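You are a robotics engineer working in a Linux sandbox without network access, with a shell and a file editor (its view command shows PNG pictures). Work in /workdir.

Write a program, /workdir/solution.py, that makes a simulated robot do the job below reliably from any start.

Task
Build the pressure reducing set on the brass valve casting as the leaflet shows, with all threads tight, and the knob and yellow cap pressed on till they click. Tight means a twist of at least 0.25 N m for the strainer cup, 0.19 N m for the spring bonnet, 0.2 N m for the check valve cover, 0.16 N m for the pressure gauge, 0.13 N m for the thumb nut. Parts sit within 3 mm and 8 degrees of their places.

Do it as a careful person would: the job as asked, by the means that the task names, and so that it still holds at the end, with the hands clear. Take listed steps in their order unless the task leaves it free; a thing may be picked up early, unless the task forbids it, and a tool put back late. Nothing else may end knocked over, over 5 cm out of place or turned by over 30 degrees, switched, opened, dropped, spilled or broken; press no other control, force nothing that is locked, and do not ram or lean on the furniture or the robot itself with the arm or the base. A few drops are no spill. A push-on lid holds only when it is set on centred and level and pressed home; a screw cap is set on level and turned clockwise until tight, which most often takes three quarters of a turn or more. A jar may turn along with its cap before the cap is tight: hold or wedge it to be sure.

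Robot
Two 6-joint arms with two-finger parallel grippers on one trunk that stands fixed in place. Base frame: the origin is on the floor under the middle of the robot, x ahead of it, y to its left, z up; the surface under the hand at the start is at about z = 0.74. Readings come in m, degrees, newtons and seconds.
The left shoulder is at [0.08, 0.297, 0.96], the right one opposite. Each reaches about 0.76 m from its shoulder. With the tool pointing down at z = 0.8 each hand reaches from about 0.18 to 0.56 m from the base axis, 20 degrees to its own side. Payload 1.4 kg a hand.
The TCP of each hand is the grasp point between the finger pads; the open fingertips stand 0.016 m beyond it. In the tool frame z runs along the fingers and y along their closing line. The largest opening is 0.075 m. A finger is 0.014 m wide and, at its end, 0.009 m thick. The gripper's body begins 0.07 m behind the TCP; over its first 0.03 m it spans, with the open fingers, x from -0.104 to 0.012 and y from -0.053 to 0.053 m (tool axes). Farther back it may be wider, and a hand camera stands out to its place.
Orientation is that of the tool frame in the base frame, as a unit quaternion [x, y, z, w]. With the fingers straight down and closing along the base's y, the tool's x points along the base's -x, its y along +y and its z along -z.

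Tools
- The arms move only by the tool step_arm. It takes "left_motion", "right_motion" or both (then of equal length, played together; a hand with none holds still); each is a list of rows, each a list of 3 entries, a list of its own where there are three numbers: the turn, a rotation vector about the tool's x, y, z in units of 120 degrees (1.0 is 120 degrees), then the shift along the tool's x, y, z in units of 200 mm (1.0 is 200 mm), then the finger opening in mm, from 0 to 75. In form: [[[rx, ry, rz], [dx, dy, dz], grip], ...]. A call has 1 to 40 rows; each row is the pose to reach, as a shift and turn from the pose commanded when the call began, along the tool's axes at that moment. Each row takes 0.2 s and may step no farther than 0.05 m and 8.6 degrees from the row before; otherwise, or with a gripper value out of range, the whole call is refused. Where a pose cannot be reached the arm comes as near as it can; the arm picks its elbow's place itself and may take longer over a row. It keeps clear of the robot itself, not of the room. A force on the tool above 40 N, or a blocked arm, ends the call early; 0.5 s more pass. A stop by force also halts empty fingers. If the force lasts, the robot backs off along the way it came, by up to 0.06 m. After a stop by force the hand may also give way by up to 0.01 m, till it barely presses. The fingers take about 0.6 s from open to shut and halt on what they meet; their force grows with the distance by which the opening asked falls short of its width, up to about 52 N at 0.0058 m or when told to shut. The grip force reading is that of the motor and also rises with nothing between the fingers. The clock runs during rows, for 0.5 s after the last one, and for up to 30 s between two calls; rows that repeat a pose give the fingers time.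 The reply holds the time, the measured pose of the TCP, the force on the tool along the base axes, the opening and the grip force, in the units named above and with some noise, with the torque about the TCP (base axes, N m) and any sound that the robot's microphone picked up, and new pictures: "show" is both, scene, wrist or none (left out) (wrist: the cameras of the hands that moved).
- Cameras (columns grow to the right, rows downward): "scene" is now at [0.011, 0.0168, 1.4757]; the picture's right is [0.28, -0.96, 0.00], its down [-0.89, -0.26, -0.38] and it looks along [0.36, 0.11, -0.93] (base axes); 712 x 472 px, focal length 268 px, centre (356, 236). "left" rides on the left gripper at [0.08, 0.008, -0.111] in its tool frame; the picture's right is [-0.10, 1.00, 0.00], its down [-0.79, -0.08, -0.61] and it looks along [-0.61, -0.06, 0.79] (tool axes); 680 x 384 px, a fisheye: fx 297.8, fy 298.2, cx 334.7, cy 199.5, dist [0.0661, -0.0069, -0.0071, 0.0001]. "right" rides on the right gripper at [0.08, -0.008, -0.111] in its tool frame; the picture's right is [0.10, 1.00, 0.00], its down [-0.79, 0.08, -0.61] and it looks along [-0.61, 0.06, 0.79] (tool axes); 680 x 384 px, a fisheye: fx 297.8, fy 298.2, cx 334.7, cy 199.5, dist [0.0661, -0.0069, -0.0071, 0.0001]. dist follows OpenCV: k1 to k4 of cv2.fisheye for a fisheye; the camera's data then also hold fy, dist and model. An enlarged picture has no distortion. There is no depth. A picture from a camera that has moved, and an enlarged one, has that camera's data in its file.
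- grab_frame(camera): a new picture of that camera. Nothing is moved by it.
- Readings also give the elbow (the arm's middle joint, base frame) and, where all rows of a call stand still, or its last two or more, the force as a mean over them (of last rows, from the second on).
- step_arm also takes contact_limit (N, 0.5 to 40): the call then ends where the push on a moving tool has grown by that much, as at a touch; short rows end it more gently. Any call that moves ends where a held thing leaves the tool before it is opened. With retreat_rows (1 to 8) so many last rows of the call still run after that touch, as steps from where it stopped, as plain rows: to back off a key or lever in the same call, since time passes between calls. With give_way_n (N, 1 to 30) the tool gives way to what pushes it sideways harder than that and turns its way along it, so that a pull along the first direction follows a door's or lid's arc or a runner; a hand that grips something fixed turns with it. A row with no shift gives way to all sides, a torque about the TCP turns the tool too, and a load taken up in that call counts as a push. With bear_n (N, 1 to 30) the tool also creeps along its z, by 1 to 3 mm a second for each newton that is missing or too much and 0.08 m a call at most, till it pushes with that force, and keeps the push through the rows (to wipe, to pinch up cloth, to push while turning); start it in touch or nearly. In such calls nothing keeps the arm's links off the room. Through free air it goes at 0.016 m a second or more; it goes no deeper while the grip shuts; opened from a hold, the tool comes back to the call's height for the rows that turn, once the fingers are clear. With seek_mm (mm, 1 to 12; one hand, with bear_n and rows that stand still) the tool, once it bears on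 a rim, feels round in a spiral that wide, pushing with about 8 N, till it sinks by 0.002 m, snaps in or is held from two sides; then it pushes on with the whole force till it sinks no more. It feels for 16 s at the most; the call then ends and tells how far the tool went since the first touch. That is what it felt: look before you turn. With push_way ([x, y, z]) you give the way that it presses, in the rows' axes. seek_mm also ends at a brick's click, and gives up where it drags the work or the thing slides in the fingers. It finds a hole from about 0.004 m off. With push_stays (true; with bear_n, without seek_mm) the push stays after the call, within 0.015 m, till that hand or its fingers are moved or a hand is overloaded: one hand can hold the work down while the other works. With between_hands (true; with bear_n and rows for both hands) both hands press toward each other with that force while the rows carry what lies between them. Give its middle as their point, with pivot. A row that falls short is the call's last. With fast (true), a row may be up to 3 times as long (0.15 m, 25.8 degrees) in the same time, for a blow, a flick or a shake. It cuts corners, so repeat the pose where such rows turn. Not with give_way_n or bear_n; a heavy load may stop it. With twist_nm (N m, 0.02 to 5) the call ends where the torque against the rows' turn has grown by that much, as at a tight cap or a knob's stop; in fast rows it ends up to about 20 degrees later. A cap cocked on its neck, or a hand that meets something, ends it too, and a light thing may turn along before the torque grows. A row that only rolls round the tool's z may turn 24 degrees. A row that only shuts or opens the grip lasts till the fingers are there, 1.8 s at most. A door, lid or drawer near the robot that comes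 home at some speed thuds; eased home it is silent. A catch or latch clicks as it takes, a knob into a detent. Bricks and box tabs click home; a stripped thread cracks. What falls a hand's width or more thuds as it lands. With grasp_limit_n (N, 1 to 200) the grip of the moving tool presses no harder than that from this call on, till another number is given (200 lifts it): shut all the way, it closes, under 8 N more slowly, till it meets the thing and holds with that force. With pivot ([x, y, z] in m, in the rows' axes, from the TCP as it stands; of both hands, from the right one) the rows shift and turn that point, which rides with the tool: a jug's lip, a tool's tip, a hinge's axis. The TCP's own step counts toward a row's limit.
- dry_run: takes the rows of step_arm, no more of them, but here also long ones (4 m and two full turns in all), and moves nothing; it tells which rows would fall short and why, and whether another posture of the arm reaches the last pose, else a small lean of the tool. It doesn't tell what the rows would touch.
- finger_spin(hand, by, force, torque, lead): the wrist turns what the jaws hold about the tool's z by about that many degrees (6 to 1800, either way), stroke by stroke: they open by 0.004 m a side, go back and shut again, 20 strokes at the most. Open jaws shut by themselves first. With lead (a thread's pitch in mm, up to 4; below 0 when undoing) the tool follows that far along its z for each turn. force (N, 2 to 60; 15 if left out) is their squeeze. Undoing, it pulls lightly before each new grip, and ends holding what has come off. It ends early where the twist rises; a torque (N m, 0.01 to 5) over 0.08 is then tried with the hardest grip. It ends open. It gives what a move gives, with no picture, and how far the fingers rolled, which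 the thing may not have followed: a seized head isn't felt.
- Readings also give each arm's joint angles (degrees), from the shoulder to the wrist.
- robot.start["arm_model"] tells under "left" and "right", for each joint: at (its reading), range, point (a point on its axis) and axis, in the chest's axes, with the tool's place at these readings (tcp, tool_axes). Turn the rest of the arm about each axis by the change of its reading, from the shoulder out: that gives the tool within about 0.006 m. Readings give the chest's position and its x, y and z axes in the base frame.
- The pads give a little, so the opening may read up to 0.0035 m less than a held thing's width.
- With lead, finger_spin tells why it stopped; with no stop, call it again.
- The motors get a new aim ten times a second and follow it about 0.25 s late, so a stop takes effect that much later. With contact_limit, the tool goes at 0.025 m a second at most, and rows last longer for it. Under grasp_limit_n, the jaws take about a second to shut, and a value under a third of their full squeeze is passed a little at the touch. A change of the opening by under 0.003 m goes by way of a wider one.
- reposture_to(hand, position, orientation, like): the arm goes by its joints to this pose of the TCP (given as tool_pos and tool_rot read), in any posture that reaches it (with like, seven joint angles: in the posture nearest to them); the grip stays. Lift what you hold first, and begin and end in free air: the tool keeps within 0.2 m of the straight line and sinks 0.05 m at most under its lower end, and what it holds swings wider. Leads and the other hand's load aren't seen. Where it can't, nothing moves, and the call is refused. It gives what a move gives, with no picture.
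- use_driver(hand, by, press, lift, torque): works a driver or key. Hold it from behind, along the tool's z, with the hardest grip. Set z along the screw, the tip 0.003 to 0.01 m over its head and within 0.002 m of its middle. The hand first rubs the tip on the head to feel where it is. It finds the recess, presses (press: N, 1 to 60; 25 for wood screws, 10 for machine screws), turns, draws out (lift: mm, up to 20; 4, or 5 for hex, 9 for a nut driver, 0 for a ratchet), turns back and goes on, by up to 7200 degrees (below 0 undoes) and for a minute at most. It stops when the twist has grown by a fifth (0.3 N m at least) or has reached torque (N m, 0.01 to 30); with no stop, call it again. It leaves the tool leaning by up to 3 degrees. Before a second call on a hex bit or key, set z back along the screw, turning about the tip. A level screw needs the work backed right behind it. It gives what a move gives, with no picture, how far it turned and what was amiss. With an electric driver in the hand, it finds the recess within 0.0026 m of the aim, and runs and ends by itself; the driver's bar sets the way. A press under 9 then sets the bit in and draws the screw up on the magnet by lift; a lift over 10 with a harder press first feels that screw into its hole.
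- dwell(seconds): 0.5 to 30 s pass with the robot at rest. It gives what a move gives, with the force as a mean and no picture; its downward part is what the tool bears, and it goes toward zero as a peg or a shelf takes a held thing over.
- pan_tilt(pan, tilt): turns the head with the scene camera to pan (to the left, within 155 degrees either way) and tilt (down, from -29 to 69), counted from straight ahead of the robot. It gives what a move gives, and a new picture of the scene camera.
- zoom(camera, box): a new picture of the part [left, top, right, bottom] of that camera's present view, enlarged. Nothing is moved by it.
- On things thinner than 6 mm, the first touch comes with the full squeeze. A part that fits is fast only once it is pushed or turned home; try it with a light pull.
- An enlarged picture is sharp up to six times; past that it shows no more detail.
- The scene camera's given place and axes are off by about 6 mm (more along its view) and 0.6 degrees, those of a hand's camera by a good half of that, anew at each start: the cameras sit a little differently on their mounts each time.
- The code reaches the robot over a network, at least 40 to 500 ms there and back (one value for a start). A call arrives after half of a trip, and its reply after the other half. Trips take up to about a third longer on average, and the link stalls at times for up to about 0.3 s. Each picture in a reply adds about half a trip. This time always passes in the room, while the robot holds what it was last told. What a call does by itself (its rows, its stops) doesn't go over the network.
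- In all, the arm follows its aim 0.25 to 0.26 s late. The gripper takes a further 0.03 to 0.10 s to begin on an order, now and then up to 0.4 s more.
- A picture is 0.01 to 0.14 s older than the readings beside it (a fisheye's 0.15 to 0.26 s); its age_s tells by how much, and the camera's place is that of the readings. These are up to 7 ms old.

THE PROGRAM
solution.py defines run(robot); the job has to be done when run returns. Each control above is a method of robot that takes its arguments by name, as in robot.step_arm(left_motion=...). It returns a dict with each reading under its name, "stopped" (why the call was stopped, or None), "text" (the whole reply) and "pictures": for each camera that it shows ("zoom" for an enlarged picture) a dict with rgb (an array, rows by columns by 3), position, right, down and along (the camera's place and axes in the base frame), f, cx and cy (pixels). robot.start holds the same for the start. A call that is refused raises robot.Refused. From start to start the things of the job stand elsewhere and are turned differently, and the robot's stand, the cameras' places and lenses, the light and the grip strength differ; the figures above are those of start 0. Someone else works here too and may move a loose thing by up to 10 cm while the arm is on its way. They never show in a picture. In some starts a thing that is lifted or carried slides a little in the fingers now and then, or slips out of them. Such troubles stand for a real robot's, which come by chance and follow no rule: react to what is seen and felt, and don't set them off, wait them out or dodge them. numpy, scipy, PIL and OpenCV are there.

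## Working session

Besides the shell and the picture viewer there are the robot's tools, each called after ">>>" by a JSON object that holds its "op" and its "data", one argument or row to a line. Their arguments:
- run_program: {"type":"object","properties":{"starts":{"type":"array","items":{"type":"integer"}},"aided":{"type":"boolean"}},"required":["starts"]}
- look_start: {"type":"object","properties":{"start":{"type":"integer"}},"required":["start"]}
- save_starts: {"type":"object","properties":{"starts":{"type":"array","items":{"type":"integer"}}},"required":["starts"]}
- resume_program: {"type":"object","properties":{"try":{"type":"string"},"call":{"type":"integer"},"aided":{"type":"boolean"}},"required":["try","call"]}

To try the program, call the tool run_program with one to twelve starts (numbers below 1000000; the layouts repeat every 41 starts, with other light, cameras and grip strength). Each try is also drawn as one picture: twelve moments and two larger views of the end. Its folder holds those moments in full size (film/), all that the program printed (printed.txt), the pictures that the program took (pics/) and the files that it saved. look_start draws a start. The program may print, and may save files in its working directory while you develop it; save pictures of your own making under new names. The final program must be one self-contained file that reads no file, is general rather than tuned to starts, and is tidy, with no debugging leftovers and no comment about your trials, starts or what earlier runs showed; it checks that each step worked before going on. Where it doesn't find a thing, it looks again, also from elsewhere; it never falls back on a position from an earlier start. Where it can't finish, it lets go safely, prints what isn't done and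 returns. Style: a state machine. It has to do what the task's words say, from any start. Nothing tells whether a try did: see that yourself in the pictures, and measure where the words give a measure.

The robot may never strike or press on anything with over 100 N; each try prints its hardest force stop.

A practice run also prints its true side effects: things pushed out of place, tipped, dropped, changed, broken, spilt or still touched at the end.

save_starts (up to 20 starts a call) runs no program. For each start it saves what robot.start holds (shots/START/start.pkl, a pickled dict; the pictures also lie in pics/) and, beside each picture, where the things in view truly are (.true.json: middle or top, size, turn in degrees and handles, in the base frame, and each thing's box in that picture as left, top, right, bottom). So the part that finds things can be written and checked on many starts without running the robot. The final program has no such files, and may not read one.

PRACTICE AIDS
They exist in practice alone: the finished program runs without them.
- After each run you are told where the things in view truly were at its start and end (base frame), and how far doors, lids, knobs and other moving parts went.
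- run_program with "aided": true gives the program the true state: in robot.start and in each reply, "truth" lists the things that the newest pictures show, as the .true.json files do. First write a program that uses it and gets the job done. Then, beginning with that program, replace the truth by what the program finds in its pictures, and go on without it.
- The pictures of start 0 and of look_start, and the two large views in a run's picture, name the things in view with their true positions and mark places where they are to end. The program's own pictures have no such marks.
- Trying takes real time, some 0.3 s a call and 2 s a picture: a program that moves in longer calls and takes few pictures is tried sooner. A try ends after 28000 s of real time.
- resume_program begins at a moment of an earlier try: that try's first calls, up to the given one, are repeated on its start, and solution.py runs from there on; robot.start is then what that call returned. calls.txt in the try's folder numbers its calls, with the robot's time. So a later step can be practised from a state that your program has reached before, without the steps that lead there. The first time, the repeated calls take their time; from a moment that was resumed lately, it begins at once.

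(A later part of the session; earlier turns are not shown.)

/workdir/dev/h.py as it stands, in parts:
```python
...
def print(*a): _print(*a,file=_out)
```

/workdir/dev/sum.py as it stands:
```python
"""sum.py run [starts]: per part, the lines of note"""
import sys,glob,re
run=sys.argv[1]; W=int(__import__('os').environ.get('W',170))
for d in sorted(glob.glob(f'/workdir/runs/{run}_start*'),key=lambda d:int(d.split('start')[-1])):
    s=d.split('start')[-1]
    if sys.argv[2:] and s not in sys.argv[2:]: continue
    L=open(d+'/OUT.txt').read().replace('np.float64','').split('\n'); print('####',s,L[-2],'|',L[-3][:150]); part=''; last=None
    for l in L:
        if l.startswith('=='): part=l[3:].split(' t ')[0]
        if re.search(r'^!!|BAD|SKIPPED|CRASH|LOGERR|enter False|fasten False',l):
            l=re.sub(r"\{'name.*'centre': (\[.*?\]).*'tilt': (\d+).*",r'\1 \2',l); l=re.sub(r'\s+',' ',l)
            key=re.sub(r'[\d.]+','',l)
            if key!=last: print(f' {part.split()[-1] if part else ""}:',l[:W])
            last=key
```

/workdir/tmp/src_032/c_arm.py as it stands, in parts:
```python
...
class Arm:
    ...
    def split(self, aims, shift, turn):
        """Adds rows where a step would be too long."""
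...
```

>>> {"op": "run_program", "data": {
  "starts": [30,31,32,33,34,35,36,37,38,39,40,70]
}}

```text
start 30: the program ran to its end; ended at 1064 s after 853 calls; force stops 0; side effects: none; picture: runs/032_start30/film.png
truly, at the start (base frame, m): valve casting middle [0.578, -0.101, 0.773], turned -102.0 degrees; strainer mesh middle [0.602, 0.42, 0.794], turned -90.0 degrees; cup seal middle [0.464, 0.42, 0.766], turned -90.0 degrees; reducer cartridge middle [0.343, 0.295, 0.757], turned -4.0 degrees; diaphragm middle [0.464, 0.35, 0.771], turned -90.0 degrees; slip ring middle [0.547, 0.23, 0.759], turned -8.0 degrees; coil spring middle [0.576, 0.147, 0.774], turned -4.0 degrees; spring plate middle [0.379, 0.398, 0.763], turned -37.0 degrees; check valve middle [0.511, 0.502, 0.758], turned -94.0 degrees; fibre washer middle [0.464, 0.21, 0.766], turned -90.0 degrees; stop lever middle [0.4, 0.324, 0.766], turned -90.0 degrees; strainer cup middle [0.683, 0.391, 0.771], turned -71.0 degrees; spring bonnet middle [0.399, 0.024, 0.777], turned -73.0 degrees; setting knob middle [0.469, 0.262, 0.763], turned 130.0 degrees; check valve cover middle [0.4, -0.14, 0.753], turned 166.0 degrees; test point cap middle [0.392, 0.463, 0.748], turned 90.0 degrees
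truly, at the end (base frame, m): valve casting middle [0.578, -0.101, 0.773], turned -102.0 degrees; strainer mesh middle [0.602, 0.42, 0.794], turned -90.0 degrees; cup seal middle [0.464, 0.42, 0.766], turned -90.0 degrees; reducer cartridge middle [0.343, 0.295, 0.757], turned -4.0 degrees; diaphragm middle [0.464, 0.35, 0.771], turned -90.0 degrees; slip ring middle [0.547, 0.23, 0.759], turned -8.0 degrees; coil spring middle [0.576, 0.147, 0.774], turned -4.0 degrees; spring plate middle [0.379, 0.398, 0.763], turned -37.0 degrees; check valve middle [0.511, 0.502, 0.758], turned -94.0 degrees; fibre washer middle [0.464, 0.21, 0.766], turned -90.0 degrees; stop lever middle [0.4, 0.324, 0.766], turned -90.0 degrees; strainer cup middle [0.683, 0.391, 0.771], turned -71.0 degrees; spring bonnet middle [0.399, 0.024, 0.777], turned -73.0 degrees; setting knob middle [0.469, 0.262, 0.763], turned 130.0 degrees; check valve cover middle [0.494, -0.173, 0.753], turned 168.0 degrees; test point cap middle [0.392, 0.463, 0.748], turned 90.0 degrees

start 31: the program ran to its end; ended at 2349 s after 1652 calls; force stops 0; side effects: none; picture: runs/032_start31/film.png
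truly, at the start (base frame, m): valve casting middle [0.394, -0.181, 0.773], turned 82.0 degrees; strainer mesh middle [0.452, 0.37, 0.794], turned -90.0 degrees; cup seal middle [0.314, 0.37, 0.766], turned -90.0 degrees; reducer cartridge middle [0.184, 0.291, 0.757], turned 91.0 degrees; diaphragm middle [0.314, 0.3, 0.771], turned -90.0 degrees; slip ring middle [0.54, 0.305, 0.745], turned 44.0 degrees; coil spring middle [0.191, -0.003, 0.76], turned -25.0 degrees; spring plate middle [0.28, 0.049, 0.754], turned -14.0 degrees; check valve middle [0.409, 0.45, 0.758], turned -176.0 degrees; fibre washer middle [0.314, 0.16, 0.766], turned -90.0 degrees; stop lever middle [0.25, 0.274, 0.766], turned -90.0 degrees; strainer cup middle [0.296, 0.467, 0.771], turned 91.0 degrees; spring bonnet middle [0.452, 0.23, 0.791], turned -90.0 degrees; setting knob middle [0.534, 0.417, 0.749], turned -161.0 degrees; check valve cover middle [0.39, 0.364, 0.767], turned -180.0 degrees; test point cap middle [0.174, 0.05, 0.748], turned 58.0 degrees
truly, at the end (base frame, m): valve casting middle [0.395, -0.181, 0.773], turned 81.0 degrees; strainer mesh middle [0.386, -0.239, 0.807], turned -178.0 degrees; cup seal middle [0.386, -0.239, 0.784], turned -106.0 degrees; stop lever middle [0.372, -0.317, 0.794], turned 78.0 degrees; strainer cup middle [0.386, -0.239, 0.816], turned -14.0 degrees; spring bonnet middle [0.395, -0.179, 0.83], turned -151.0 degrees; setting knob middle [0.395, -0.179, 0.864], turned 15.0 degrees; check valve cover middle [0.403, -0.126, 0.806], turned -175.0 degrees; test point cap middle [0.408, -0.094, 0.793], turned -2.0 degrees; pressure gauge middle [0.414, -0.061, 0.8], turned 106.0 degrees; thumb nut middle [0.377, -0.294, 0.803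], turned 80.0 degrees; reducer kit board middle [0.352, 0.23, 0.754], turned -90.0 degrees; clip pack middle [0.312, 0.59, 0.749], turned -86.0 degrees; olive pack middle [0.422, 0.59, 0.749], turned -86.0 degrees; brown site box right inner wall middle [0.304, 0.699, 0.741], turned to 0.0 degrees (shut 90.0, open 0.0); brown site box right wall top middle [0.304, 0.728, 0.741], turned to 0.0 degrees (shut 90.0, open 0.0)
truly, parts that move: brown site box right inner wall turns from 90 (shut) to 0 (open) degrees: 0 at the start, 0 to 0 on the way, 0 at the end; brown site box right wall top turns from 90 (shut) to 0 (open) degrees: 0 at the start, 0 to 0 on the way, 0 at the end

start 32: the program ran to its end; ended at 3055 s after 1823 calls; force stops 0; side effects: none; picture: runs/032_start32/film.png
truly, at the start (base frame, m): valve casting middle [0.45, -0.241, 0.773], turned -79.0 degrees; strainer mesh middle [0.552, 0.32, 0.794], turned -90.0 degrees; cup seal middle [0.414, 0.32, 0.766], turned -90.0 degrees; reducer cartridge middle [0.609, 0.218, 0.757], turned 127.0 degrees; diaphragm middle [0.414, 0.25, 0.771], turned -90.0 degrees; slip ring middle [0.454, 0.053, 0.759], turned 75.0 degrees; coil spring middle [0.645, 0.34, 0.76], turned -99.0 degrees; spring plate middle [0.466, 0.3, 0.763], turned 83.0 degrees; check valve middle [0.288, 0.072, 0.75], turned -91.0 degrees; fibre washer middle [0.414, 0.11, 0.766], turned -90.0 degrees; stop lever middle [0.35, 0.224, 0.766], turned -90.0 degrees; strainer cup middle [0.424, 0.42, 0.771], turned 20.0 degrees; spring bonnet middle [0.438, -0.029, 0.777], turned -2.0 degrees; setting knob middle [0.552, -0.05, 0.749], turned -89.0 degrees; check valve cover middle [0.571, -0.13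, 0.753], turned 79.0 degrees; test point cap middle [0.391, -0.016, 0.748], turned -87.0 degrees
truly, at the end (base frame, m): valve casting middle [0.451, -0.24, 0.773], turned -81.0 degrees; strainer mesh middle [0.441, -0.182, 0.807], turned -14.0 degrees; cup seal middle [0.441, -0.182, 0.784], turned -7.0 degrees; stop lever middle [0.43, -0.104, 0.794], turned -82.0 degrees; strainer cup middle [0.441, -0.182, 0.816], turned -2.0 degrees; spring bonnet middle [0.451, -0.241, 0.83], turned 37.0 degrees; setting knob middle [0.451, -0.241, 0.864], turned 86.0 degrees; check valve cover middle [0.459, -0.295, 0.806], turned -134.0 degrees; test point cap middle [0.464, -0.326, 0.793], turned 154.0 degrees; pressure gauge middle [0.47, -0.36, 0.8], turned 116.0 degrees; thumb nut middle [0.433, -0.127, 0.803], turned 148.0 degrees; clip pack middle [0.412, 0.54, 0.749], turned -86.0 degrees; reducer kit board middle [0.452, 0.18, 0.754], turned -90.0 degrees; olive pack middle [0.522, 0.54, 0.749], turned -86.0 degrees; brown site box right inner wall middle [0.404, 0.649, 0.741], turned to 0.0 degrees (shut 90.0, open 0.0); brown site box right front ear middle [0.323, 0.712, 0.741], turned to -0.0 degrees (shut 90.0, open 0.0)
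truly, parts that move: brown site box right front ear turns from 90 (shut) to 0 (open) degrees: -0 at the start, -0 to -0 on the way, -0 at the end; brown site box right inner wall turns from 90 (shut) to 0 (open) degrees: 0 at the start, 0 to 0 on the way, 0 at the end; brown site box right wall top turns from 90 (shut) to 0 (open) degrees: 0 at the start, 0 to 0 on the way, 0 at the end

start 33: the program ran to its end; ended at 2320 s after 1650 calls; force stops 0; side effects: none; picture: runs/032_start33/film.png
truly, at the start (base frame, m): valve casting middle [0.309, -0.296, 0.773], turned -93.0 degrees; strainer mesh middle [0.452, 0.27, 0.794], turned -90.0 degrees; cup seal middle [0.314, 0.27, 0.766], turned -90.0 degrees; reducer cartridge middle [0.296, 0.155, 0.771], turned -66.0 degrees; diaphragm middle [0.314, 0.2, 0.771], turned -90.0 degrees; slip ring middle [0.197, 0.004, 0.745], turned 114.0 degrees; coil spring middle [0.254, -0.095, 0.76], turned -113.0 degrees; spring plate middle [0.209, 0.1, 0.754], turned 70.0 degrees; check valve middle [0.473, -0.031, 0.772], turned 78.0 degrees; fibre washer middle [0.314, 0.06, 0.766], turned -90.0 degrees; stop lever middle [0.25, 0.174, 0.766], turned -90.0 degrees; strainer cup middle [0.452, 0.325, 0.771], turned 109.0 degrees; spring bonnet middle [0.395, 0.116, 0.791], turned -94.0 degrees; setting knob middle [0.214, 0.301, 0.757], turned -147.0 degrees; check valve cover middle [0.435, -0.248, 0.753], turned -66.0 degrees; test point cap middle [0.375, -0.055, 0.748], turned -22.0 degrees
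truly, at the end (base frame, m): valve casting middle [0.299, -0.298, 0.773], turned -84.0 degrees; strainer mesh middle [0.293, -0.24, 0.807], turned -123.0 degrees; cup seal middle [0.293, -0.24, 0.784], turned -80.0 degrees; fibre washer middle [0.304, -0.353, 0.791], turned 156.0 degrees; stop lever middle [0.287, -0.16, 0.794], turned -86.0 degrees; strainer cup middle [0.294, -0.239, 0.816], turned 104.0 degrees; spring bonnet middle [0.3, -0.299, 0.83], turned -166.0 degrees; setting knob middle [0.3, -0.299, 0.864], turned -111.0 degrees; check valve cover middle [0.305, -0.353, 0.806], turned -177.0 degrees; test point cap middle [0.308, -0.385, 0.793], turned 172.0 degrees; pressure gauge middle [0.311, -0.419, 0.8], turned 138.0 degrees; thumb nut middle [0.288, -0.184, 0.803], turned -48.0 degrees; clip pack middle [0.312, 0.49, 0.749], turned -86.0 degrees; olive pack middle [0.422, 0.49, 0.749], turned -86.0 degrees; reducer kit board middle [0.352, 0.13, 0.754], turned -90.0 degrees; brown site box right inner wall middle [0.304, 0.599, 0.741], turned to 0.0 degrees (shut 90.0, open 0.0)
truly, parts that move: brown site box right inner wall turns from 90 (shut) to 0 (open) degrees: 0 at the start, 0 to 0 on the way, 0 at the end

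start 34: the program ran to its end; ended at 2930 s after 1820 calls; force stops 0; side effects: none; picture: runs/032_start34/film.png
truly, at the start (base frame, m): valve casting middle [0.434, -0.3, 0.773], turned 100.0 degrees; strainer mesh middle [0.602, 0.27, 0.794], turned -90.0 degrees; cup seal middle [0.464, 0.27, 0.766], turned -90.0 degrees; reducer cartridge middle [0.423, 0.322, 0.757], turned 102.0 degrees; diaphragm middle [0.464, 0.2, 0.771], turned -90.0 degrees; slip ring middle [0.48, -0.072, 0.745], turned 153.0 degrees; coil spring middle [0.645, 0.342, 0.754], turned -14.0 degrees; spring plate middle [0.337, 0.062, 0.749], turned -93.0 degrees; check valve middle [0.35, 0.251, 0.758], turned 142.0 degrees; fibre washer middle [0.464, 0.06, 0.766], turned -90.0 degrees; stop lever middle [0.4, 0.174, 0.766], turned -90.0 degrees; strainer cup middle [0.501, 0.357, 0.771], turned -56.0 degrees; spring bonnet middle [0.549, 0.071, 0.791], turned 55.0 degrees; setting knob middle [0.38, -0.05, 0.757], turned 24.0 degrees; check valve cover middle [0.613, -0.121, 0.753], turned 114.0 degrees; test point cap middle [0.354, 0.101, 0.748], turned -42.0 degrees
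truly, at the end (base frame, m): valve casting middle [0.475, -0.343, 0.773], turned 52.0 degrees; strainer mesh middle [0.439, -0.389, 0.807], turned -47.0 degrees; cup seal middle [0.438, -0.389, 0.784], turned 28.0 degrees; stop lever middle [0.388, -0.45, 0.794], turned 49.0 degrees; strainer cup middle [0.439, -0.389, 0.816], turned 93.0 degrees; spring bonnet middle [0.476, -0.342, 0.83], turned -103.0 degrees; setting knob middle [0.476, -0.342, 0.864], turned -54.0 degrees; check valve cover middle [0.509, -0.299, 0.806], turned 142.0 degrees; test point cap middle [0.529, -0.274, 0.793], turned -151.0 degrees; pressure gauge middle [0.551, -0.248, 0.8], turned 51.0 degrees; thumb nut middle [0.404, -0.432, 0.803], turned -134.0 degrees; clip pack middle [0.462, 0.49, 0.749], turned -86.0 degrees; brown site box right inner wall middle [0.454, 0.599, 0.741], turned to 0.0 degrees (shut 90.0, open 0.0); reducer kit board middle [0.502, 0.13, 0.754], turned -90.0 degrees; olive pack middle [0.572, 0.49, 0.749], turned -86.0 degrees; brown site box right wall top middle [0.454, 0.628, 0.741], turned to 0.0 degrees (shut 90.0, open 0.0)
truly, parts that move: brown site box right inner wall turns from 90 (shut) to 0 (open) degrees: 0 at the start, 0 to 0 on the way, 0 at the end; brown site box right wall top turns from 90 (shut) to 0 (open) degrees: 0 at the start, 0 to 0 on the way, 0 at the end

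start 35: the program ran to its end; ended at 2459 s after 1975 calls; force stops 1, the hardest at 40 N; side effects: none; picture: runs/032_start35/film.png
truly, at the start (base frame, m): valve casting middle [0.411, -0.338, 0.773], turned 110.0 degrees; strainer mesh middle [0.552, 0.22, 0.794], turned -90.0 degrees; cup seal middle [0.414, 0.22, 0.766], turned -90.0 degrees; reducer cartridge middle [0.286, -0.016, 0.751], turned 87.0 degrees; diaphragm middle [0.414, 0.15, 0.771], turned -90.0 degrees; slip ring middle [0.581, 0.31, 0.745], turned 103.0 degrees; coil spring middle [0.58, -0.133, 0.753], turned 106.0 degrees; spring plate middle [0.565, 0.082, 0.763], turned -71.0 degrees; check valve middle [0.541, -0.238, 0.758], turned 55.0 degrees; fibre washer middle [0.414, 0.01, 0.766], turned -90.0 degrees; stop lever middle [0.35, 0.124, 0.766], turned -90.0 degrees; strainer cup middle [0.352, 0.297, 0.771], turned 0.0 degrees; spring bonnet middle [0.486, 0.307, 0.777], turned 82.0 degrees; setting knob middle [0.279, -0.133, 0.749], turned 2.0 degrees; check valve cover middle [0.56, -0.19, 0.753], turned -69.0 degrees; test point cap middle [0.634, 0.203, 0.748], turned 129.0 degrees
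truly, at the end (base frame, m): valve casting middle [0.411, -0.334, 0.773], turned 98.0 degrees; strainer mesh middle [0.42, -0.392, 0.807], turned -87.0 degrees; cup seal middle [0.419, -0.391, 0.784], turned 114.0 degrees; fibre washer middle [0.403, -0.279, 0.791], turned -142.0 degrees; stop lever middle [0.43, -0.471, 0.794], turned 95.0 degrees; strainer cup middle [0.42, -0.392, 0.816], turned -114.0 degrees; spring bonnet middle [0.411, -0.332, 0.83], turned 31.0 degrees; setting knob middle [0.411, -0.332, 0.864], turned -40.0 degrees; check valve cover middle [0.403, -0.279, 0.806], turned 134.0 degrees; test point cap middle [0.399, -0.247, 0.793], turned 139.0 degrees; pressure gauge middle [0.394, -0.214, 0.8], turned 71.0 degrees; thumb nut middle [0.428, -0.447, 0.803], turned -115.0 degrees; clip pack middle [0.412, 0.44, 0.749], turned -86.0 degrees; brown site box right inner wall middle [0.404, 0.549, 0.741], turned to 0.0 degrees (shut 90.0, open 0.0); olive pack middle [0.522, 0.44, 0.749], turned -86.0 degrees; brown site box right wall top middle [0.404, 0.578, 0.741], turned to 0.0 degrees (shut 90.0, open 0.0)
truly, parts that move: brown site box right front ear turns from 90 (shut) to 0 (open) degrees: -0 at the start, -0 to -0 on the way, -0 at the end; brown site box front wall turns from 90 (shut) to 0 (open) degrees: 0 at the start, 0 to 0 on the way, 0 at the end; brown site box right outer wall turns from 90 (shut) to 0 (open) degrees: 0 at the start, 0 to 0 on the way, 0 at the end; brown site box right wall top turns from 90 (shut) to 0 (open) degrees: 0 at the start, 0 to 0 on the way, 0 at the end; brown site box right inner wall turns from 90 (shut) to 0 (open) degrees: 0 at the start, 0 to 0 on the way, 0 at the end

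start 36: the program ran to its end; ended at 2109 s after 1738 calls; force stops 0; side effects: none; picture: runs/032_start36/film.png
truly, at the start (base frame, m): valve casting middle [0.395, -0.139, 0.773], turned -91.0 degrees; strainer mesh middle [0.502, 0.42, 0.794], turned -90.0 degrees; cup seal middle [0.364, 0.42, 0.766], turned -90.0 degrees; reducer cartridge middle [0.27, 0.443, 0.77], turned 6.0 degrees; diaphragm middle [0.364, 0.35, 0.771], turned -90.0 degrees; slip ring middle [0.243, 0.365, 0.745], turned 90.0 degrees; coil spring middle [0.439, 0.501, 0.76], turned -170.0 degrees; spring plate middle [0.257, 0.151, 0.752], turned -6.0 degrees; check valve middle [0.293, 0.237, 0.772], turned -21.0 degrees; fibre washer middle [0.364, 0.21, 0.766], turned -90.0 degrees; stop lever middle [0.3, 0.324, 0.766], turned -90.0 degrees; strainer cup middle [0.423, 0.221, 0.785], turned 5.0 degrees; spring bonnet middle [0.523, 0.49, 0.777], turned 83.0 degrees; setting knob middle [0.312, 0.07, 0.749], turned -163.0 degrees; check valve cover middle [0.551, 0.351, 0.76], turned 100.0 degrees; test point cap middle [0.241, 0.257, 0.748], turned -39.0 degrees
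truly, at the end (base frame, m): valve casting middle [0.387, -0.14, 0.773], turned -89.0 degrees; strainer mesh middle [0.386, -0.082, 0.807], turned -177.0 degrees; cup seal middle [0.386, -0.082, 0.784], turned -179.0 degrees; fibre washer middle [0.388, -0.196, 0.791], turned 77.0 degrees; stop lever middle [0.385, -0.002, 0.794], turned -91.0 degrees; strainer cup middle [0.386, -0.082, 0.816], turned -75.0 degrees; spring bonnet middle [0.387, -0.142, 0.83], turned 90.0 degrees; setting knob middle [0.387, -0.142, 0.864], turned 155.0 degrees; check valve cover middle [0.388, -0.196, 0.806], turned -75.0 degrees; test point cap middle [0.389, -0.228, 0.793], turned 104.0 degrees; pressure gauge middle [0.39, -0.262, 0.8], turned -116.0 degrees; thumb nut middle [0.385, -0.026, 0.803], turned 104.0 degrees; reducer kit board middle [0.402, 0.28, 0.754], turned -90.0 degrees; clip pack middle [0.362, 0.64, 0.749], turned -86.0 degrees; olive pack middle [0.472, 0.64, 0.749], turned -86.0 degrees; brown site box right inner wall middle [0.354, 0.749, 0.741], turned to 0.0 degrees (shut 90.0, open 0.0)
truly, parts that move: brown site box right front ear turns from 90 (shut) to 0 (open) degrees: -0 at the start, -0 to -0 on the way, -0 at the end; brown site box right inner wall turns from 90 (shut) to 0 (open) degrees: 0 at the start, 0 to 0 on the way, 0 at the end

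start 37: the program ran to its end; ended at 2289 s after 1490 calls; force stops 0; side effects: none; picture: runs/032_start37/film.png
truly, at the start (base frame, m): valve casting middle [0.372, -0.32, 0.773], turned 71.0 degrees; strainer mesh middle [0.502, 0.27, 0.794], turned -90.0 degrees; cup seal middle [0.364, 0.27, 0.766], turned -90.0 degrees; reducer cartridge middle [0.52, -0.079, 0.751], turned -1.0 degrees; diaphragm middle [0.364, 0.2, 0.771], turned -90.0 degrees; slip ring middle [0.443, 0.116, 0.759], turned -43.0 degrees; coil spring middle [0.428, 0.272, 0.774], turned -130.0 degrees; spring plate middle [0.345, -0.088, 0.749], turned -78.0 degrees; check valve middle [0.483, 0.369, 0.758], turned 176.0 degrees; fibre washer middle [0.364, 0.06, 0.766], turned -90.0 degrees; stop lever middle [0.3, 0.174, 0.766], turned -90.0 degrees; strainer cup middle [0.284, -0.027, 0.785], turned 41.0 degrees; spring bonnet middle [0.301, 0.28, 0.791], turned -79.0 degrees; setting knob middle [0.363, 0.354, 0.749], turned -110.0 degrees; check valve cover middle [0.497, -0.188, 0.753], turned 136.0 degrees; test point cap middle [0.241, 0.179, 0.748], turned -13.0 degrees
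truly, at the end (base frame, m): valve casting middle [0.373, -0.319, 0.773], turned 71.0 degrees; strainer mesh middle [0.354, -0.375, 0.807], turned 169.0 degrees; cup seal middle [0.354, -0.375, 0.784], turned -141.0 degrees; fibre washer middle [0.392, -0.267, 0.791], turned 180.0 degrees; stop lever middle [0.326, -0.45, 0.794], turned 67.0 degrees; strainer cup middle [0.354, -0.375, 0.816], turned -27.0 degrees; spring bonnet middle [0.374, -0.318, 0.83], turned -175.0 degrees; setting knob middle [0.374, -0.318, 0.864], turned 129.0 degrees; check valve cover middle [0.392, -0.267, 0.806], turned 158.0 degrees; test point cap middle [0.402, -0.237, 0.793], turned 77.0 degrees; pressure gauge middle [0.413, -0.205, 0.8], turned 88.0 degrees; thumb nut middle [0.336, -0.428, 0.803], turned 163.0 degrees; clip pack middle [0.362, 0.49, 0.749], turned -86.0 degrees; olive pack middle [0.472, 0.49, 0.749], turned -86.0 degrees; reducer kit board middle [0.402, 0.13, 0.754], turned -90.0 degrees; brown site box right inner wall middle [0.354, 0.599, 0.741], turned to 0.0 degrees (shut 90.0, open 0.0)
truly, parts that move: brown site box right inner wall turns from 90 (shut) to 0 (open) degrees: 0 at the start, 0 to 0 on the way, 0 at the end

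start 38: the program ran to its end; ended at 1931 s after 1480 calls; force stops 0; side effects: none; picture: runs/032_start38/film.png
truly, at the start (base frame, m): valve casting middle [0.463, -0.301, 0.773], turned -102.0 degrees; strainer mesh middle [0.552, 0.27, 0.794], turned -90.0 degrees; cup seal middle [0.414, 0.27, 0.766], turned -90.0 degrees; reducer cartridge middle [0.392, 0.113, 0.771], turned -109.0 degrees; diaphragm middle [0.414, 0.2, 0.771], turned -90.0 degrees; slip ring middle [0.334, -0.095, 0.745], turned 77.0 degrees; coil spring middle [0.469, 0.129, 0.774], turned -176.0 degrees; spring plate middle [0.449, 0.332, 0.749], turned 99.0 degrees; check valve middle [0.328, -0.216, 0.758], turned -44.0 degrees; fibre washer middle [0.414, 0.06, 0.766], turned -90.0 degrees; stop lever middle [0.35, 0.174, 0.766], turned -90.0 degrees; strainer cup middle [0.352, 0.034, 0.785], turned -152.0 degrees; spring bonnet middle [0.648, 0.253, 0.777], turned 25.0 degrees; setting knob middle [0.473, -0.068, 0.749], turned -129.0 degrees; check valve cover middle [0.546, -0.091, 0.753], turned -132.0 degrees; test point cap middle [0.28, 0.233, 0.748], turned -51.0 degrees
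truly, at the end (base frame, m): valve casting middle [0.457, -0.301, 0.773], turned -102.0 degrees; strainer mesh middle [0.469, -0.244, 0.807], turned -100.0 degrees; cup seal middle [0.469, -0.244, 0.784], turned -60.0 degrees; fibre washer middle [0.445, -0.355, 0.791], turned 42.0 degrees; stop lever middle [0.487, -0.166, 0.794], turned -104.0 degrees; strainer cup middle [0.47, -0.244, 0.816], turned 160.0 degrees; spring bonnet middle [0.457, -0.302, 0.83], turned -9.0 degrees; setting knob middle [0.457, -0.302, 0.864], turned -52.0 degrees; check valve cover middle [0.446, -0.355, 0.806], turned 12.0 degrees; test point cap middle [0.439, -0.386, 0.793], turned 165.0 degrees; pressure gauge middle [0.432, -0.42, 0.8], turned 24.0 degrees; thumb nut middle [0.481, -0.189, 0.803], turned 152.0 degrees; clip pack middle [0.412, 0.49, 0.749], turned -86.0 degrees; olive pack middle [0.522, 0.49, 0.749], turned -86.0 degrees; brown site box right inner wall middle [0.404, 0.599, 0.741], turned to 0.0 degrees (shut 90.0, open 0.0); reducer kit board middle [0.452, 0.13, 0.754], turned -90.0 degrees
truly, parts that move: brown site box right inner wall turns from 90 (shut) to 0 (open) degrees: 0 at the start, 0 to 0 on the way, 0 at the end

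start 39: the program ran to its end; ended at 2813 s after 1722 calls; force stops 0; side effects: none; picture: runs/032_start39/film.png
truly, at the start (base frame, m): valve casting middle [0.515, -0.269, 0.773], turned 91.0 degrees; strainer mesh middle [0.552, 0.32, 0.794], turned -90.0 degrees; cup seal middle [0.414, 0.32, 0.766], turned -90.0 degrees; reducer cartridge middle [0.382, -0.03, 0.751], turned -88.0 degrees; diaphragm middle [0.414, 0.25, 0.771], turned -90.0 degrees; slip ring middle [0.355, -0.141, 0.745], turned 127.0 degrees; coil spring middle [0.34, 0.047, 0.774], turned -39.0 degrees; spring plate middle [0.627, 0.239, 0.749], turned 141.0 degrees; check valve middle [0.341, 0.286, 0.772], turned -13.0 degrees; fibre washer middle [0.414, 0.11, 0.766], turned -90.0 degrees; stop lever middle [0.35, 0.224, 0.766], turned -90.0 degrees; strainer cup middle [0.461, 0.044, 0.785], turned -27.0 degrees; spring bonnet middle [0.505, 0.411, 0.777], turned -36.0 degrees; setting knob middle [0.514, -0.025, 0.749], turned -95.0 degrees; check valve cover middle [0.282, -0.046, 0.753], turned -9.0 degrees; test point cap middle [0.479, -0.073, 0.748], turned 63.0 degrees
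truly, at the end (base frame, m): valve casting middle [0.516, -0.267, 0.773], turned 93.0 degrees; strainer mesh middle [0.519, -0.325, 0.807], turned 142.0 degrees; cup seal middle [0.519, -0.326, 0.784], turned 74.0 degrees; fibre washer middle [0.514, -0.212, 0.791], turned 82.0 degrees; stop lever middle [0.522, -0.405, 0.794], turned 91.0 degrees; strainer cup middle [0.519, -0.326, 0.816], turned 125.0 degrees; spring bonnet middle [0.516, -0.266, 0.83], turned 136.0 degrees; setting knob middle [0.516, -0.266, 0.864], turned -90.0 degrees; check valve cover middle [0.514, -0.212, 0.806], turned 56.0 degrees; test point cap middle [0.512, -0.18, 0.793], turned 58.0 degrees; pressure gauge middle [0.51, -0.146, 0.8], turned -133.0 degrees; thumb nut middle [0.522, -0.381, 0.803], turned 146.0 degrees; clip pack middle [0.412, 0.54, 0.749], turned -86.0 degrees; reducer kit board middle [0.452, 0.18, 0.754], turned -90.0 degrees; olive pack middle [0.522, 0.54, 0.749], turned -86.0 degrees; brown site box right inner wall middle [0.404, 0.649, 0.741], turned to 0.0 degrees (shut 90.0, open 0.0)
truly, parts that move: brown site box right inner wall turns from 90 (shut) to 0 (open) degrees: 0 at the start, 0 to 0 on the way, 0 at the end

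start 40: the program ran to its end; ended at 2185 s after 1514 calls; force stops 0; side effects: none; picture: runs/032_start40/film.png
truly, at the start (base frame, m): valve casting middle [0.347, -0.341, 0.773], turned -90.0 degrees; strainer mesh middle [0.452, 0.22, 0.794], turned -90.0 degrees; cup seal middle [0.314, 0.22, 0.766], turned -90.0 degrees; reducer cartridge middle [0.337, 0.313, 0.757], turned -78.0 degrees; diaphragm middle [0.314, 0.15, 0.771], turned -90.0 degrees; slip ring middle [0.302, -0.114, 0.745], turned -31.0 degrees; coil spring middle [0.273, 0.304, 0.76], turned -78.0 degrees; spring plate middle [0.44, 0.002, 0.763], turned 89.0 degrees; check valve middle [0.26, 0.053, 0.772], turned 0.0 degrees; fibre washer middle [0.314, 0.01, 0.766], turned -90.0 degrees; stop lever middle [0.25, 0.124, 0.766], turned -90.0 degrees; strainer cup middle [0.517, 0.148, 0.76], turned -178.0 degrees; spring bonnet middle [0.506, 0.289, 0.777], turned 77.0 degrees; setting knob middle [0.443, -0.169, 0.749], turned 16.0 degrees; check valve cover middle [0.185, 0.089, 0.753], turned -117.0 degrees; test point cap middle [0.459, -0.287, 0.748], turned -43.0 degrees
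truly, at the end (base frame, m): valve casting middle [0.318, -0.363, 0.773], turned -103.0 degrees; strainer mesh middle [0.331, -0.306, 0.807], turned 130.0 degrees; cup seal middle [0.331, -0.306, 0.784], turned -157.0 degrees; slip ring middle [0.317, -0.364, 0.803], turned -174.0 degrees; coil spring middle [0.317, -0.364, 0.817], turned 116.0 degrees; spring plate middle [0.317, -0.365, 0.841], turned 93.0 degrees; check valve middle [0.305, -0.417, 0.795], turned -113.0 degrees; fibre washer middle [0.305, -0.417, 0.791], turned 154.0 degrees; stop lever middle [0.351, -0.229, 0.794], turned -106.0 degrees; strainer cup middle [0.331, -0.306, 0.816], turned -80.0 degrees; spring bonnet middle [0.318, -0.364, 0.83], turned 124.0 degrees; setting knob middle [0.318, -0.364, 0.864], turned -15.0 degrees; check valve cover middle [0.305, -0.417, 0.806], turned 165.0 degrees; test point cap middle [0.298, -0.448, 0.793], turned 157.0 degrees; pressure gauge middle [0.29, -0.481, 0.8], turned 47.0 degrees; thumb nut middle [0.344, -0.251, 0.803], turned -137.0 degrees

start 70: the program ran to its end; ended at 2579 s after 1889 calls; force stops 0; side effects: none; picture: runs/032_start70/film.png
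truly, at the start (base frame, m): valve casting middle [0.552, -0.345, 0.773], turned -5.0 degrees; strainer mesh middle [0.602, 0.27, 0.794], turned -90.0 degrees; cup seal middle [0.464, 0.27, 0.766], turned -90.0 degrees; reducer cartridge middle [0.536, 0.165, 0.771], turned -174.0 degrees; diaphragm middle [0.464, 0.2, 0.771], turned -90.0 degrees; slip ring middle [0.594, 0.14, 0.759], turned -161.0 degrees; coil spring middle [0.591, 0.342, 0.76], turned 45.0 degrees; spring plate middle [0.511, 0.068, 0.763], turned 156.0 degrees; check valve middle [0.391, -0.201, 0.758], turned 131.0 degrees; fibre washer middle [0.464, 0.06, 0.766], turned -90.0 degrees; stop lever middle [0.4, 0.174, 0.766], turned -90.0 degrees; strainer cup middle [0.338, 0.189, 0.771], turned 180.0 degrees; spring bonnet middle [0.684, 0.224, 0.777], turned -10.0 degrees; setting knob middle [0.679, 0.297, 0.749], turned 24.0 degrees; check valve cover middle [0.447, -0.188, 0.753], turned 161.0 degrees; test point cap middle [0.595, -0.096, 0.748], turned 66.0 degrees
truly, at the end (base frame, m): valve casting middle [0.42, -0.343, 0.773], turned -5.0 degrees; strainer mesh middle [0.362, -0.338, 0.807], turned 170.0 degrees; cup seal middle [0.362, -0.339, 0.784], turned -102.0 degrees; fibre washer middle [0.476, -0.348, 0.791], turned 44.0 degrees; stop lever middle [0.283, -0.331, 0.794], turned -7.0 degrees; strainer cup middle [0.362, -0.338, 0.816], turned 101.0 degrees; spring bonnet middle [0.422, -0.343, 0.83], turned -90.0 degrees; setting knob middle [0.422, -0.343, 0.864], turned -26.0 degrees; check valve cover middle [0.476, -0.348, 0.806], turned 171.0 degrees; test point cap middle [0.508, -0.35, 0.793], turned 38.0 degrees; pressure gauge middle [0.541, -0.353,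 0.8], turned 67.0 degrees; thumb nut middle [0.306, -0.334, 0.803], turned -65.0 degrees; clip pack middle [0.462, 0.49, 0.749], turned -86.0 degrees; brown site box right inner wall middle [0.454, 0.599, 0.741], turned to 0.0 degrees (shut 90.0, open 0.0); brown site box right front ear middle [0.373, 0.662, 0.741], turned to -0.0 degrees (shut 90.0, open 0.0); olive pack middle [0.572, 0.49, 0.749], turned -86.0 degrees
truly, parts that move: brown site box right inner wall turns from 90 (shut) to 0 (open) degrees: 0 at the start, 0 to 0 on the way, 0 at the end; brown site box right front ear turns from 90 (shut) to 0 (open) degrees: -0 at the start, -0 to -0 on the way, -0 at the end
```

```bash
cd /workdir; W=170 python3 dev/sum.py 032 2>&1 | cut -c1-200 | head -120
```

```text
#### 30 END t 1064 cpu 361 | The set is built.
 seal: !! place_casting no way was found to take the check valve cover as it lay t 108 n 75 None
 seal: SKIPPED cup seal
 mesh: !! place_casting no way was found to take the check valve cover as it lay t 362 n 275 None
 mesh: SKIPPED strainer mesh
 cup: !! place_casting no way was found to take the check valve cover as it lay t 602 n 475 None
 cup: SKIPPED strainer cup
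 cartridge: !! place_casting no way was found to take the check valve cover as it lay t 845 n 675 None
 cartridge: SKIPPED reducer cartridge
#### 31 END t 2349 cpu 249 | The set is built.
 mesh:  enter False L[ 0.2 0.7 59.5] S[-0.6 -0.1 53.5] E[-1.4 1.9 53.1] start 38 n 200
 mesh:  enter False L[-0.1 -0.4 57.6] S[-0.2 -0.5 53.8] E[-1.2 1.4 53.2] start 38 n 215
 gauge:  enter False L[-0.2 -0.4 54.4] S[-0.1 -0.1 52.1] E[ 0.1 -2.1 50.7] start 44 n 1276
#### 32 END t 3054 cpu 229 | The set is built.
 ring:  enter False L[ 0.1 0.3 71.8] S[-0.2 0.4 61.6] start 58 n 507
 ring:  enter False L[-0.6 -0. 70.7] S[ 0.6 0.3 61.7] start 58 n 523
 cover: !! fetch the check valve cover slipped out of the fingers t 1743 n 1069 None
#### 33 END t 2320 cpu 210 | The set is built.
 seal:  enter False L[-0.3 0.2 57.8] S[-2.3 -0.6 54.1] start 43 n 109
 seal:  enter False L[ 0.2 -0. 57. ] S[-0.5 -0.5 54.4] start 43 n 123
 mesh:  enter False L[-1.2 -0.5 56.4] S[-1. -0.1 54.4] E[-2.2 0.9 54.4] start 38 n 217
 mesh:  enter False L[-0.2 0. 57.3] S[-1.7 -0.3 54.5] E[-2.5 0.6 54.6] start 38 n 232
 spring: !! fetch the fingers did not get down to the coil spring t 863 n 624 None
 washer:  enter False L[-0.2 0.4 63. ] S[-1.9 1. 59.5] start 50 n 1002
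#### 34 END t 2930 cpu 240 | The set is built.
 cup: !! check the casting is not where it was seen t 792 n 484 None
#### 35 END t 2459 cpu 212 | The set is built.
 diaphragm:  enter False L[-0.7 -0. 71.9] S[-0.5 0. 62.7] start 59 n 563
 diaphragm:  enter False L[ 0.1 -0.1 72.7] S[ 0.5 -0.3 68.7] start 59 n 581
 cover:  enter False L[ 0.2 -0.2 73.6] S[ 0. -0.1 71.4] L[-0.3 -0.2 65.3] S[ 1.4 -2.3 63.2] E[ 2.1 -4. 61.9] start 58 n 1146
 cover:  enter False L[-0.1 0.1 76.3] S[-2. -0.4 68.1] L[ 0.6 0.3 65.6] S[ 1.4 0.4 64.9] E[-0.6 2.4 64.3] start 58 n 1179
 cover:  enter False L[-0.3 0.1 74.8] S[-2.8 -0.7 69.3] L[-0.7 -0.2 65.9] S[-0.6 -0.7 65.1] E[ 2.6 -3.5 60.2] start 58 n 1208
 cover:  enter False L[ 0.6 0.2 76. ] S[-2.7 -0.8 68.4] L[ 0.5 0.1 65.8] S[-0.3 -1. 60.3] E[-0.9 -0.3 60.1] start 58 n 1244
 cover:  enter False L[ 0.1 -0. 76.3] S[-2. -0.5 69.6] L[-0.3 -1.5 66.8] S[-0.1 -1.4 66.5] E[ 1.7 -1.2 62.2] start 58 n 1279
 gauge: !! fit the pressure gauge slipped out of the fingers t 1851 n 1524 None
#### 36 END t 2108 cpu 222 | The set is built.
 cover: !! fetch the check valve cover is not where it was seen t 1156 n 986 None
#### 37 END t 2289 cpu 219 | The set is built.
#### 38 END t 1931 cpu 168 | The set is built.
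 gauge:  enter False L[ 0.5 -0.1 55.4] S[-0.7 0.2 52.9] E[-0.9 1.1 52.2] start 44 n 1138
#### 39 END t 2812 cpu 190 | The set is built.
 diaphragm:  enter False L[-0.5 -0.2 71.9] S[-0.1 0.3 62.4] start 59 n 417
 diaphragm:  enter False L[ 0.6 0.3 74.7] S[ 0.5 -0.2 67.2] start 59 n 432
 diaphragm:  enter False L[ 0.3 -0.4 73. ] S[-0.3 -0.2 62.1] start 59 n 447
#### 40 END t 2185 cpu 174 | The set is built.
 seal:  enter False L[ 0.1 0.1 56.8] S[-1. -0.5 53.4] start 43 n 107
 seal:  enter False L[-0.5 0. 57.3] S[ 0.7 -0.1 50.6] start 43 n 122
 cup:  fasten False 120 245 245 245 155 [ 9 9 10 8 12 5 8 10 10 7 9 10 9 10 ]False 1060 [ 7 7 9 10 13 20 24 26 36 38 38 37 41 40 32 31 35 25 25 27 26 21 29 27 30 31 28 31 28 ]F
 cup: !! fit the strainer cup slipped out of the fingers t 556 n 386 None
#### 70 END t 2579 cpu 199 | The set is built.
```

```bash
cd /workdir && grep -v "^Setback" runs/032_start30/OUT.txt | cut -c1-170 | head -40
```

```text
SURVEY t 14 missing [] casting [ 574.76 -103.2 ] -103 sh 0.49 tilted {} mem 301
== cup seal t 76
  look r check valve cover mat 1 c0.00 s0.00 [] moved None tilt None None n 61
  look r check valve cover mat 1 c0.00 s0.00 s0.48 [0.0] moved [ 94.5 -33.6   0. ] tilt 0 None n 66
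  pick r check valve cover c 3.3 lean 0 at [ 0.4  -0.14] w 25/41.1 ok False t 98
  look r check valve cover mat 1 c0.65 s0.65 [0.81] moved [-1.55 -0.25 -0.03] tilt 0 None n 75
!! place_casting no way was found to take the check valve cover as it lay t 108 n 75 None
SURVEY t 125 missing [] casting [ 574.79 -103.19] -103 sh 0.49 tilted {} mem 331
  look r check valve cover mat 1 c0.66 s0.66 [0.8] moved [ 1.02  0.65 -0.03] tilt 0 None n 100
!! place_casting no way was found to take the check valve cover as it lay t 141 n 100 None
SURVEY t 158 missing [] casting [ 574.79 -103.19] -103 sh 0.49 tilted {} mem 331
  look r check valve cover mat 1 c0.61 s0.61 [0.8] moved [-0.19 -0.17 -0.02] tilt 0 None n 125
!! place_casting no way was found to take the check valve cover as it lay t 174 n 125 None
SURVEY t 191 missing [] casting [ 574.79 -103.18] -103 sh 0.49 tilted {} mem 331
  look r check valve cover mat 1 c0.62 s0.62 [0.8] moved [0.03 0.1  0.  ] tilt 0 None n 150
!! place_casting no way was found to take the check valve cover as it lay t 207 n 150 None
SURVEY t 224 missing [] casting [ 574.79 -103.19] -103 sh 0.49 tilted {} mem 331
  look r check valve cover mat 1 c0.60 s0.60 [0.8] moved [ 0.02 -0.05 -0.02] tilt 0 None n 175
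!! place_casting no way was found to take the check valve cover as it lay t 238 n 175 None
SURVEY t 255 missing [] casting [ 574.8  -103.18] -103 sh 0.49 tilted {} mem 331
  look r check valve cover mat 1 c0.62 s0.62 [0.8] moved [-0.68 -0.26 -0.02] tilt 0 None n 200
!! place_casting no way was found to take the check valve cover as it lay t 269 n 200 None
SURVEY t 286 missing [] casting [ 574.79 -103.19] -103 sh 0.49 tilted {} mem 331
  look r check valve cover mat 1 c0.65 s0.67 [0.8] moved [ 0.47  0.7  -0.02] tilt 0 None n 225
!! place_casting no way was found to take the check valve cover as it lay t 299 n 225 None
SURVEY t 316 missing [] casting [ 574.8  -103.19] -103 sh 0.49 tilted {} mem 331
  look r check valve cover mat 1 c0.63 s0.63 [0.79] moved [ 0.07 -0.47 -0.01] tilt 0 None n 250
!! place_casting no way was found to take the check valve cover as it lay t 330 n 250 None
SKIPPED cup seal
SURVEY t 347 missing [] casting [ 574.8  -103.19] -103 sh 0.49 tilted {} mem 331
== strainer mesh t 347
  look r check valve cover mat 1 c0.62 s0.62 [0.8] moved [-0.44 -0.29 -0.02] tilt 0 None n 275
!! place_casting no way was found to take the check valve cover as it lay t 362 n 275 None
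SURVEY t 378 missing [] casting [ 574.8  -103.19] -103 sh 0.49 tilted {} mem 332
  look r check valve cover mat 1 c0.59 s0.60 [0.81] moved [-0.23 -0.03 -0.02] tilt 0 None n 300
!! place_casting no way was found to take the check valve cover as it lay t 392 n 300 None
SURVEY t 409 missing [] casting [ 574.8  -103.19] -103 sh 0.49 tilted {} mem 332
  look r check valve cover mat 1 c0.67 s0.67 [0.8] moved [ 0.99  0.52 -0.  ] tilt 0 None n 325
!! place_casting no way was found to take the check valve cover as it lay t 422 n 325 None
SURVEY t 439 missing [] casting [ 574.79 -103.19] -103 sh 0.49 tilted {} mem 332
```

```bash
cd /workdir && for s in 31 32 33 34 35 36 37 38 39 40 70; do echo "# $s"; grep "fasten" runs/032_start$s/OUT.txt | grep "\]\(True\|False\) [0-9]" | python3 -c "
import sys,re
for l in sys.stdin:
    l=l.strip()[7:]; head=l[:l.index('[')].split(); st=[h for h in head[1:] if '!' in h]
    segs=re.findall(r'\[ ([^\]\[]*) \](\w+) (\d+)',l)
    print(head[0],head[1] if len(head)>1 else '',max([0]+[int(h.strip('!')) for h in head[1:]]),st,' | '.join((' '.join(s.split()[-(40 if max(map(int,s.split()))>29 and len(s.split())>24 and t=='False' else 7):]) if max(map(int,s.split()))>19 else '..')+f' {t[0]}{n}' for s,t,n in segs),l[l.rindex('['):])
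"; done
```

```text
# 31
True 125 245 [] .. F1060 | 32 35 39 39 47 48 58 T1090 [ 1.5  2.8 45.2] F 1
True 130 240 [] 35 33 38 35 37 35 53 T1076 [ 1.5  1.5 52.4] F 1
True 85 100 [] .. F1060 | 21 26 26 33 33 43 47 T1088 [-0.5  0.2 51.5] F 2
True 115 205 [] .. F1060 | 31 36 35 35 33 36 49 T1082 [ 1.7  1.9 39. ] F 0
True 75 130 [] 27 32 36 38 37 37 41 T2127 | 0 3 26 33 32 36 44 T2143 | 6 26 32 36 38 45 T2148 [ 0.9  0.6 56.5] F 1
# 32
True 119 240 [] .. F1060 | 27 32 37 40 40 48 55 T1087 [ 3.  -3.1 45.3] F 1
True 185 240 [] 39 38 37 38 38 43 46 T1080 [ 4.  -3.9 51.5] F 1
True 74 90 [] .. F1060 | 24 28 31 31 37 42 50 T1074 [-0.5  1.  52.6] F -0
True 186 190 [] .. F1060 | 34 32 36 37 38 35 50 T1083 [ 1.  -2.9 39.1] F 1
True 99 148 [] .. F2140 | .. F2170 | .. F2224 | 22 27 31 32 31 41 35 T2256 [ 3.5  1.5 52.8] F 2
# 33
True 69! 205 ['69!'] .. F1060 | 33 34 40 45 46 51 57 T1091 [ 1.1  0.4 45.6] F 2
True 94 135 [] .. F1045 | 38 37 37 41 41 42 51 T1081 [ 0.7 -1.7 53.7] F 1
True -17 76 [] .. F1056 | 25 30 35 39 45 43 52 T1104 [-0.1 -0.9 51.4] F 0
True 89 186 [] 31 31 36 36 32 30 56 T1082 [ 0.2 -1.6 40.1] F 1
True 100 155 [] .. F2120 | 29 32 29 30 34 35 41 T2186 [ 2.   0.2 54. ] F 2
# 34
True 119 239 [] .. F1062 | 6 10 18 16 17 17 15 22 24 24 23 25 22 23 18 22 28 26 29 34 30 34 32 45 37 37 28 F1104 | 38 38 43 45 47 49 48 T1147 [ -1.6 -38.6  40.5] F 2
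True 159 240 [] 33 33 36 37 37 37 57 T1077 [ 4.  -2.9 51.2] F 0
True 80 100 [] .. F1060 | 25 22 27 35 39 42 50 T1088 [-0.3 -2.3 50. ] F 1
True -3 53 [] .. F1052 | 24 38 33 34 32 48 62 T1082 [ 0.3 -1.7 37.9] F 1
True -48 110 [] 31 32 28 34 33 39 39 T2147 [ 2.7  1.1 54. ] F 0
# 35
True 124 245 [] .. F1061 | 43 43 48 47 43 51 55 T1093 [ 4.1  0.5 42.3] F 1
True 174 239 ['145!', '5!', '80!'] .. F935 | 7 7 9 7 21 43 64 T1032 | 32 36 38 40 36 35 57 T1093 [ 3.4 -0.4 51.6] F 2
True -9 80 ['15!'] 12 0 -7 29 40 40 55 T1006 | 26 52 61 T1007 [ 4.6 -0.5 55.5] F 0
True 100 175 [] 31 29 35 36 33 33 51 T1081 [ 2.4  1.9 39.8] F 2
True 105 160 [] .. F2140 | .. F2188 | 30 30 36 35 34 41 47 T2236 [-0.4 -0.1 52.6] F 1
# 36
True 120 240 [] .. F1063 | 27 35 40 40 45 52 51 T1090 [ 2.2  0.1 44.7] F 3
True 155 240 [] 35 35 38 38 40 37 59 T1080 [ 0.8  0.3 52. ] F 0
True -16 61 [] .. F1064 | 2 7 4 9 4 8 8 4 5 11 19 17 9 9 25 29 27 22 32 35 40 35 40 35 42 45 40 42 31 32 27 30 20 23 F1127 | 16 29 43 49 T1128 [-0.1 -0.  51.9] F 1
True 125 170 [] 36 40 34 40 34 46 74 T1080 [-0.9 -1.1 39.2] F 1
True 105 165 [] .. F2135 | 26 26 32 36 33 38 38 T2191 [ 2.7  2.2 54.4] F 1
# 37
True 105 225 [] .. F1058 | 24 35 30 35 40 48 53 T1085 [ 1.9 -2.3 44.9] F 2
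True 129 240 [] 33 32 35 32 37 38 65 T1079 [ 2.3 -0.5 52.4] F 1
True 84 105 [] .. F1063 | 27 33 33 37 39 46 55 T1098 [ 2.7  0.5 50.6] F 1
True 100 205 [] .. F1063 | 32 30 36 35 34 33 58 T1082 [ 0.6  1.1 39.5] F 0
True 83 135 [] .. F2143 | 4 5 4 8 8 9 6 8 17 15 14 24 23 24 23 28 30 33 29 28 37 31 34 31 31 27 31 22 24 22 24 18 14 F2214 | 2 25 28 37 37 38 45 T2224 [-0.2 -0.2 54.2] F -0
# 38
True 120 240 [] .. F1060 | 32 34 40 47 44 50 53 T1090 [ 1.8 -2.4 44.3] F 2
True 166 240 [] 33 36 34 34 37 37 52 T1079 [ 2.3 -3.7 52. ] F 2
True -16 76 [] .. F1051 | .. F1105 | 26 29 32 37 39 48 53 T1132 [ 1.6 -0.1 52.9] F 1
True 119 175 [] 35 36 38 33 34 46 61 T1080 [-0.2 -2.5 39.7] F 1
True 110 150 [] .. F2144 | 26 32 37 34 37 37 42 T2188 [ 3.1 -0.5 54.3] F 2
# 39
True 206 240 [] .. F1062 | 29 31 39 41 39 48 52 T1087 [ 6.4 -3.9 46.8] F 2
True 220 240 [] 39 42 44 43 44 41 54 T1080 [ 4.9 -2.4 51.2] F 3
True 70 85 [] .. F1053 | 37 41 37 39 43 47 52 T1081 [-0.  -1.2 49.5] F 1
True -6 75 [] .. F1045 | 38 33 38 37 39 37 69 T1090 [-2.5 -2.  38.2] F 1
True 85 145 [] .. F2114 | .. F2167 | .. F2221 | 33 33 38 32 33 40 41 T2255 [ 5.4  0.9 53.2] F 1
# 40
False 120 245 [] .. F1060 | 7 7 9 10 13 20 24 26 36 38 38 37 41 40 32 31 35 25 25 27 26 21 29 27 30 31 28 31 28 F1102 [-0.2  0.5 43.8] F -1
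True  0 [] 11 29 47 49 50 49 51 T1108 [ 0.7 -0.8 46.9] F 2
True 189 245 [] 38 40 39 37 38 39 67 T1084 [ 0.9 -1.4 52.6] F 2
True 84 105 [] .. F1063 | 23 27 30 34 43 42 49 T1098 [ 0.3  0.1 48.5] F 2
True 100 150 [] .. F1052 | 32 35 36 36 36 38 49 T1081 [-0.3 -2.1 39.9] F 1
True 100 155 [] .. F2121 | 32 29 33 36 30 40 39 T2165 [ 3.9  0.1 56.3] F 1
# 70
True 124 245 [] .. F1064 | 29 33 37 40 42 50 54 T1088 [ 2.3  2.9 44.7] F 2
True 119 234 [] 25 28 33 27 29 22 26 F1061 | 36 32 39 33 33 50 64 T1078 [-0.3 -3.  53. ] F 3
True 84 105 [] .. F1063 | 16 22 28 35 41 45 50 T1099 [ 1.4 -0.8 48.8] F 2
True -7 65 ['38!'] .. F1040 | 26 30 27 28 29 30 56 T1084 [ 2.3  0.2 37.7] F 2
True 50 51 [] .. F2144 | .. F2194 | .. F2248 | 29 29 34 35 35 40 37 T2280 [ 0.6  1.4 54.6] F 0
```

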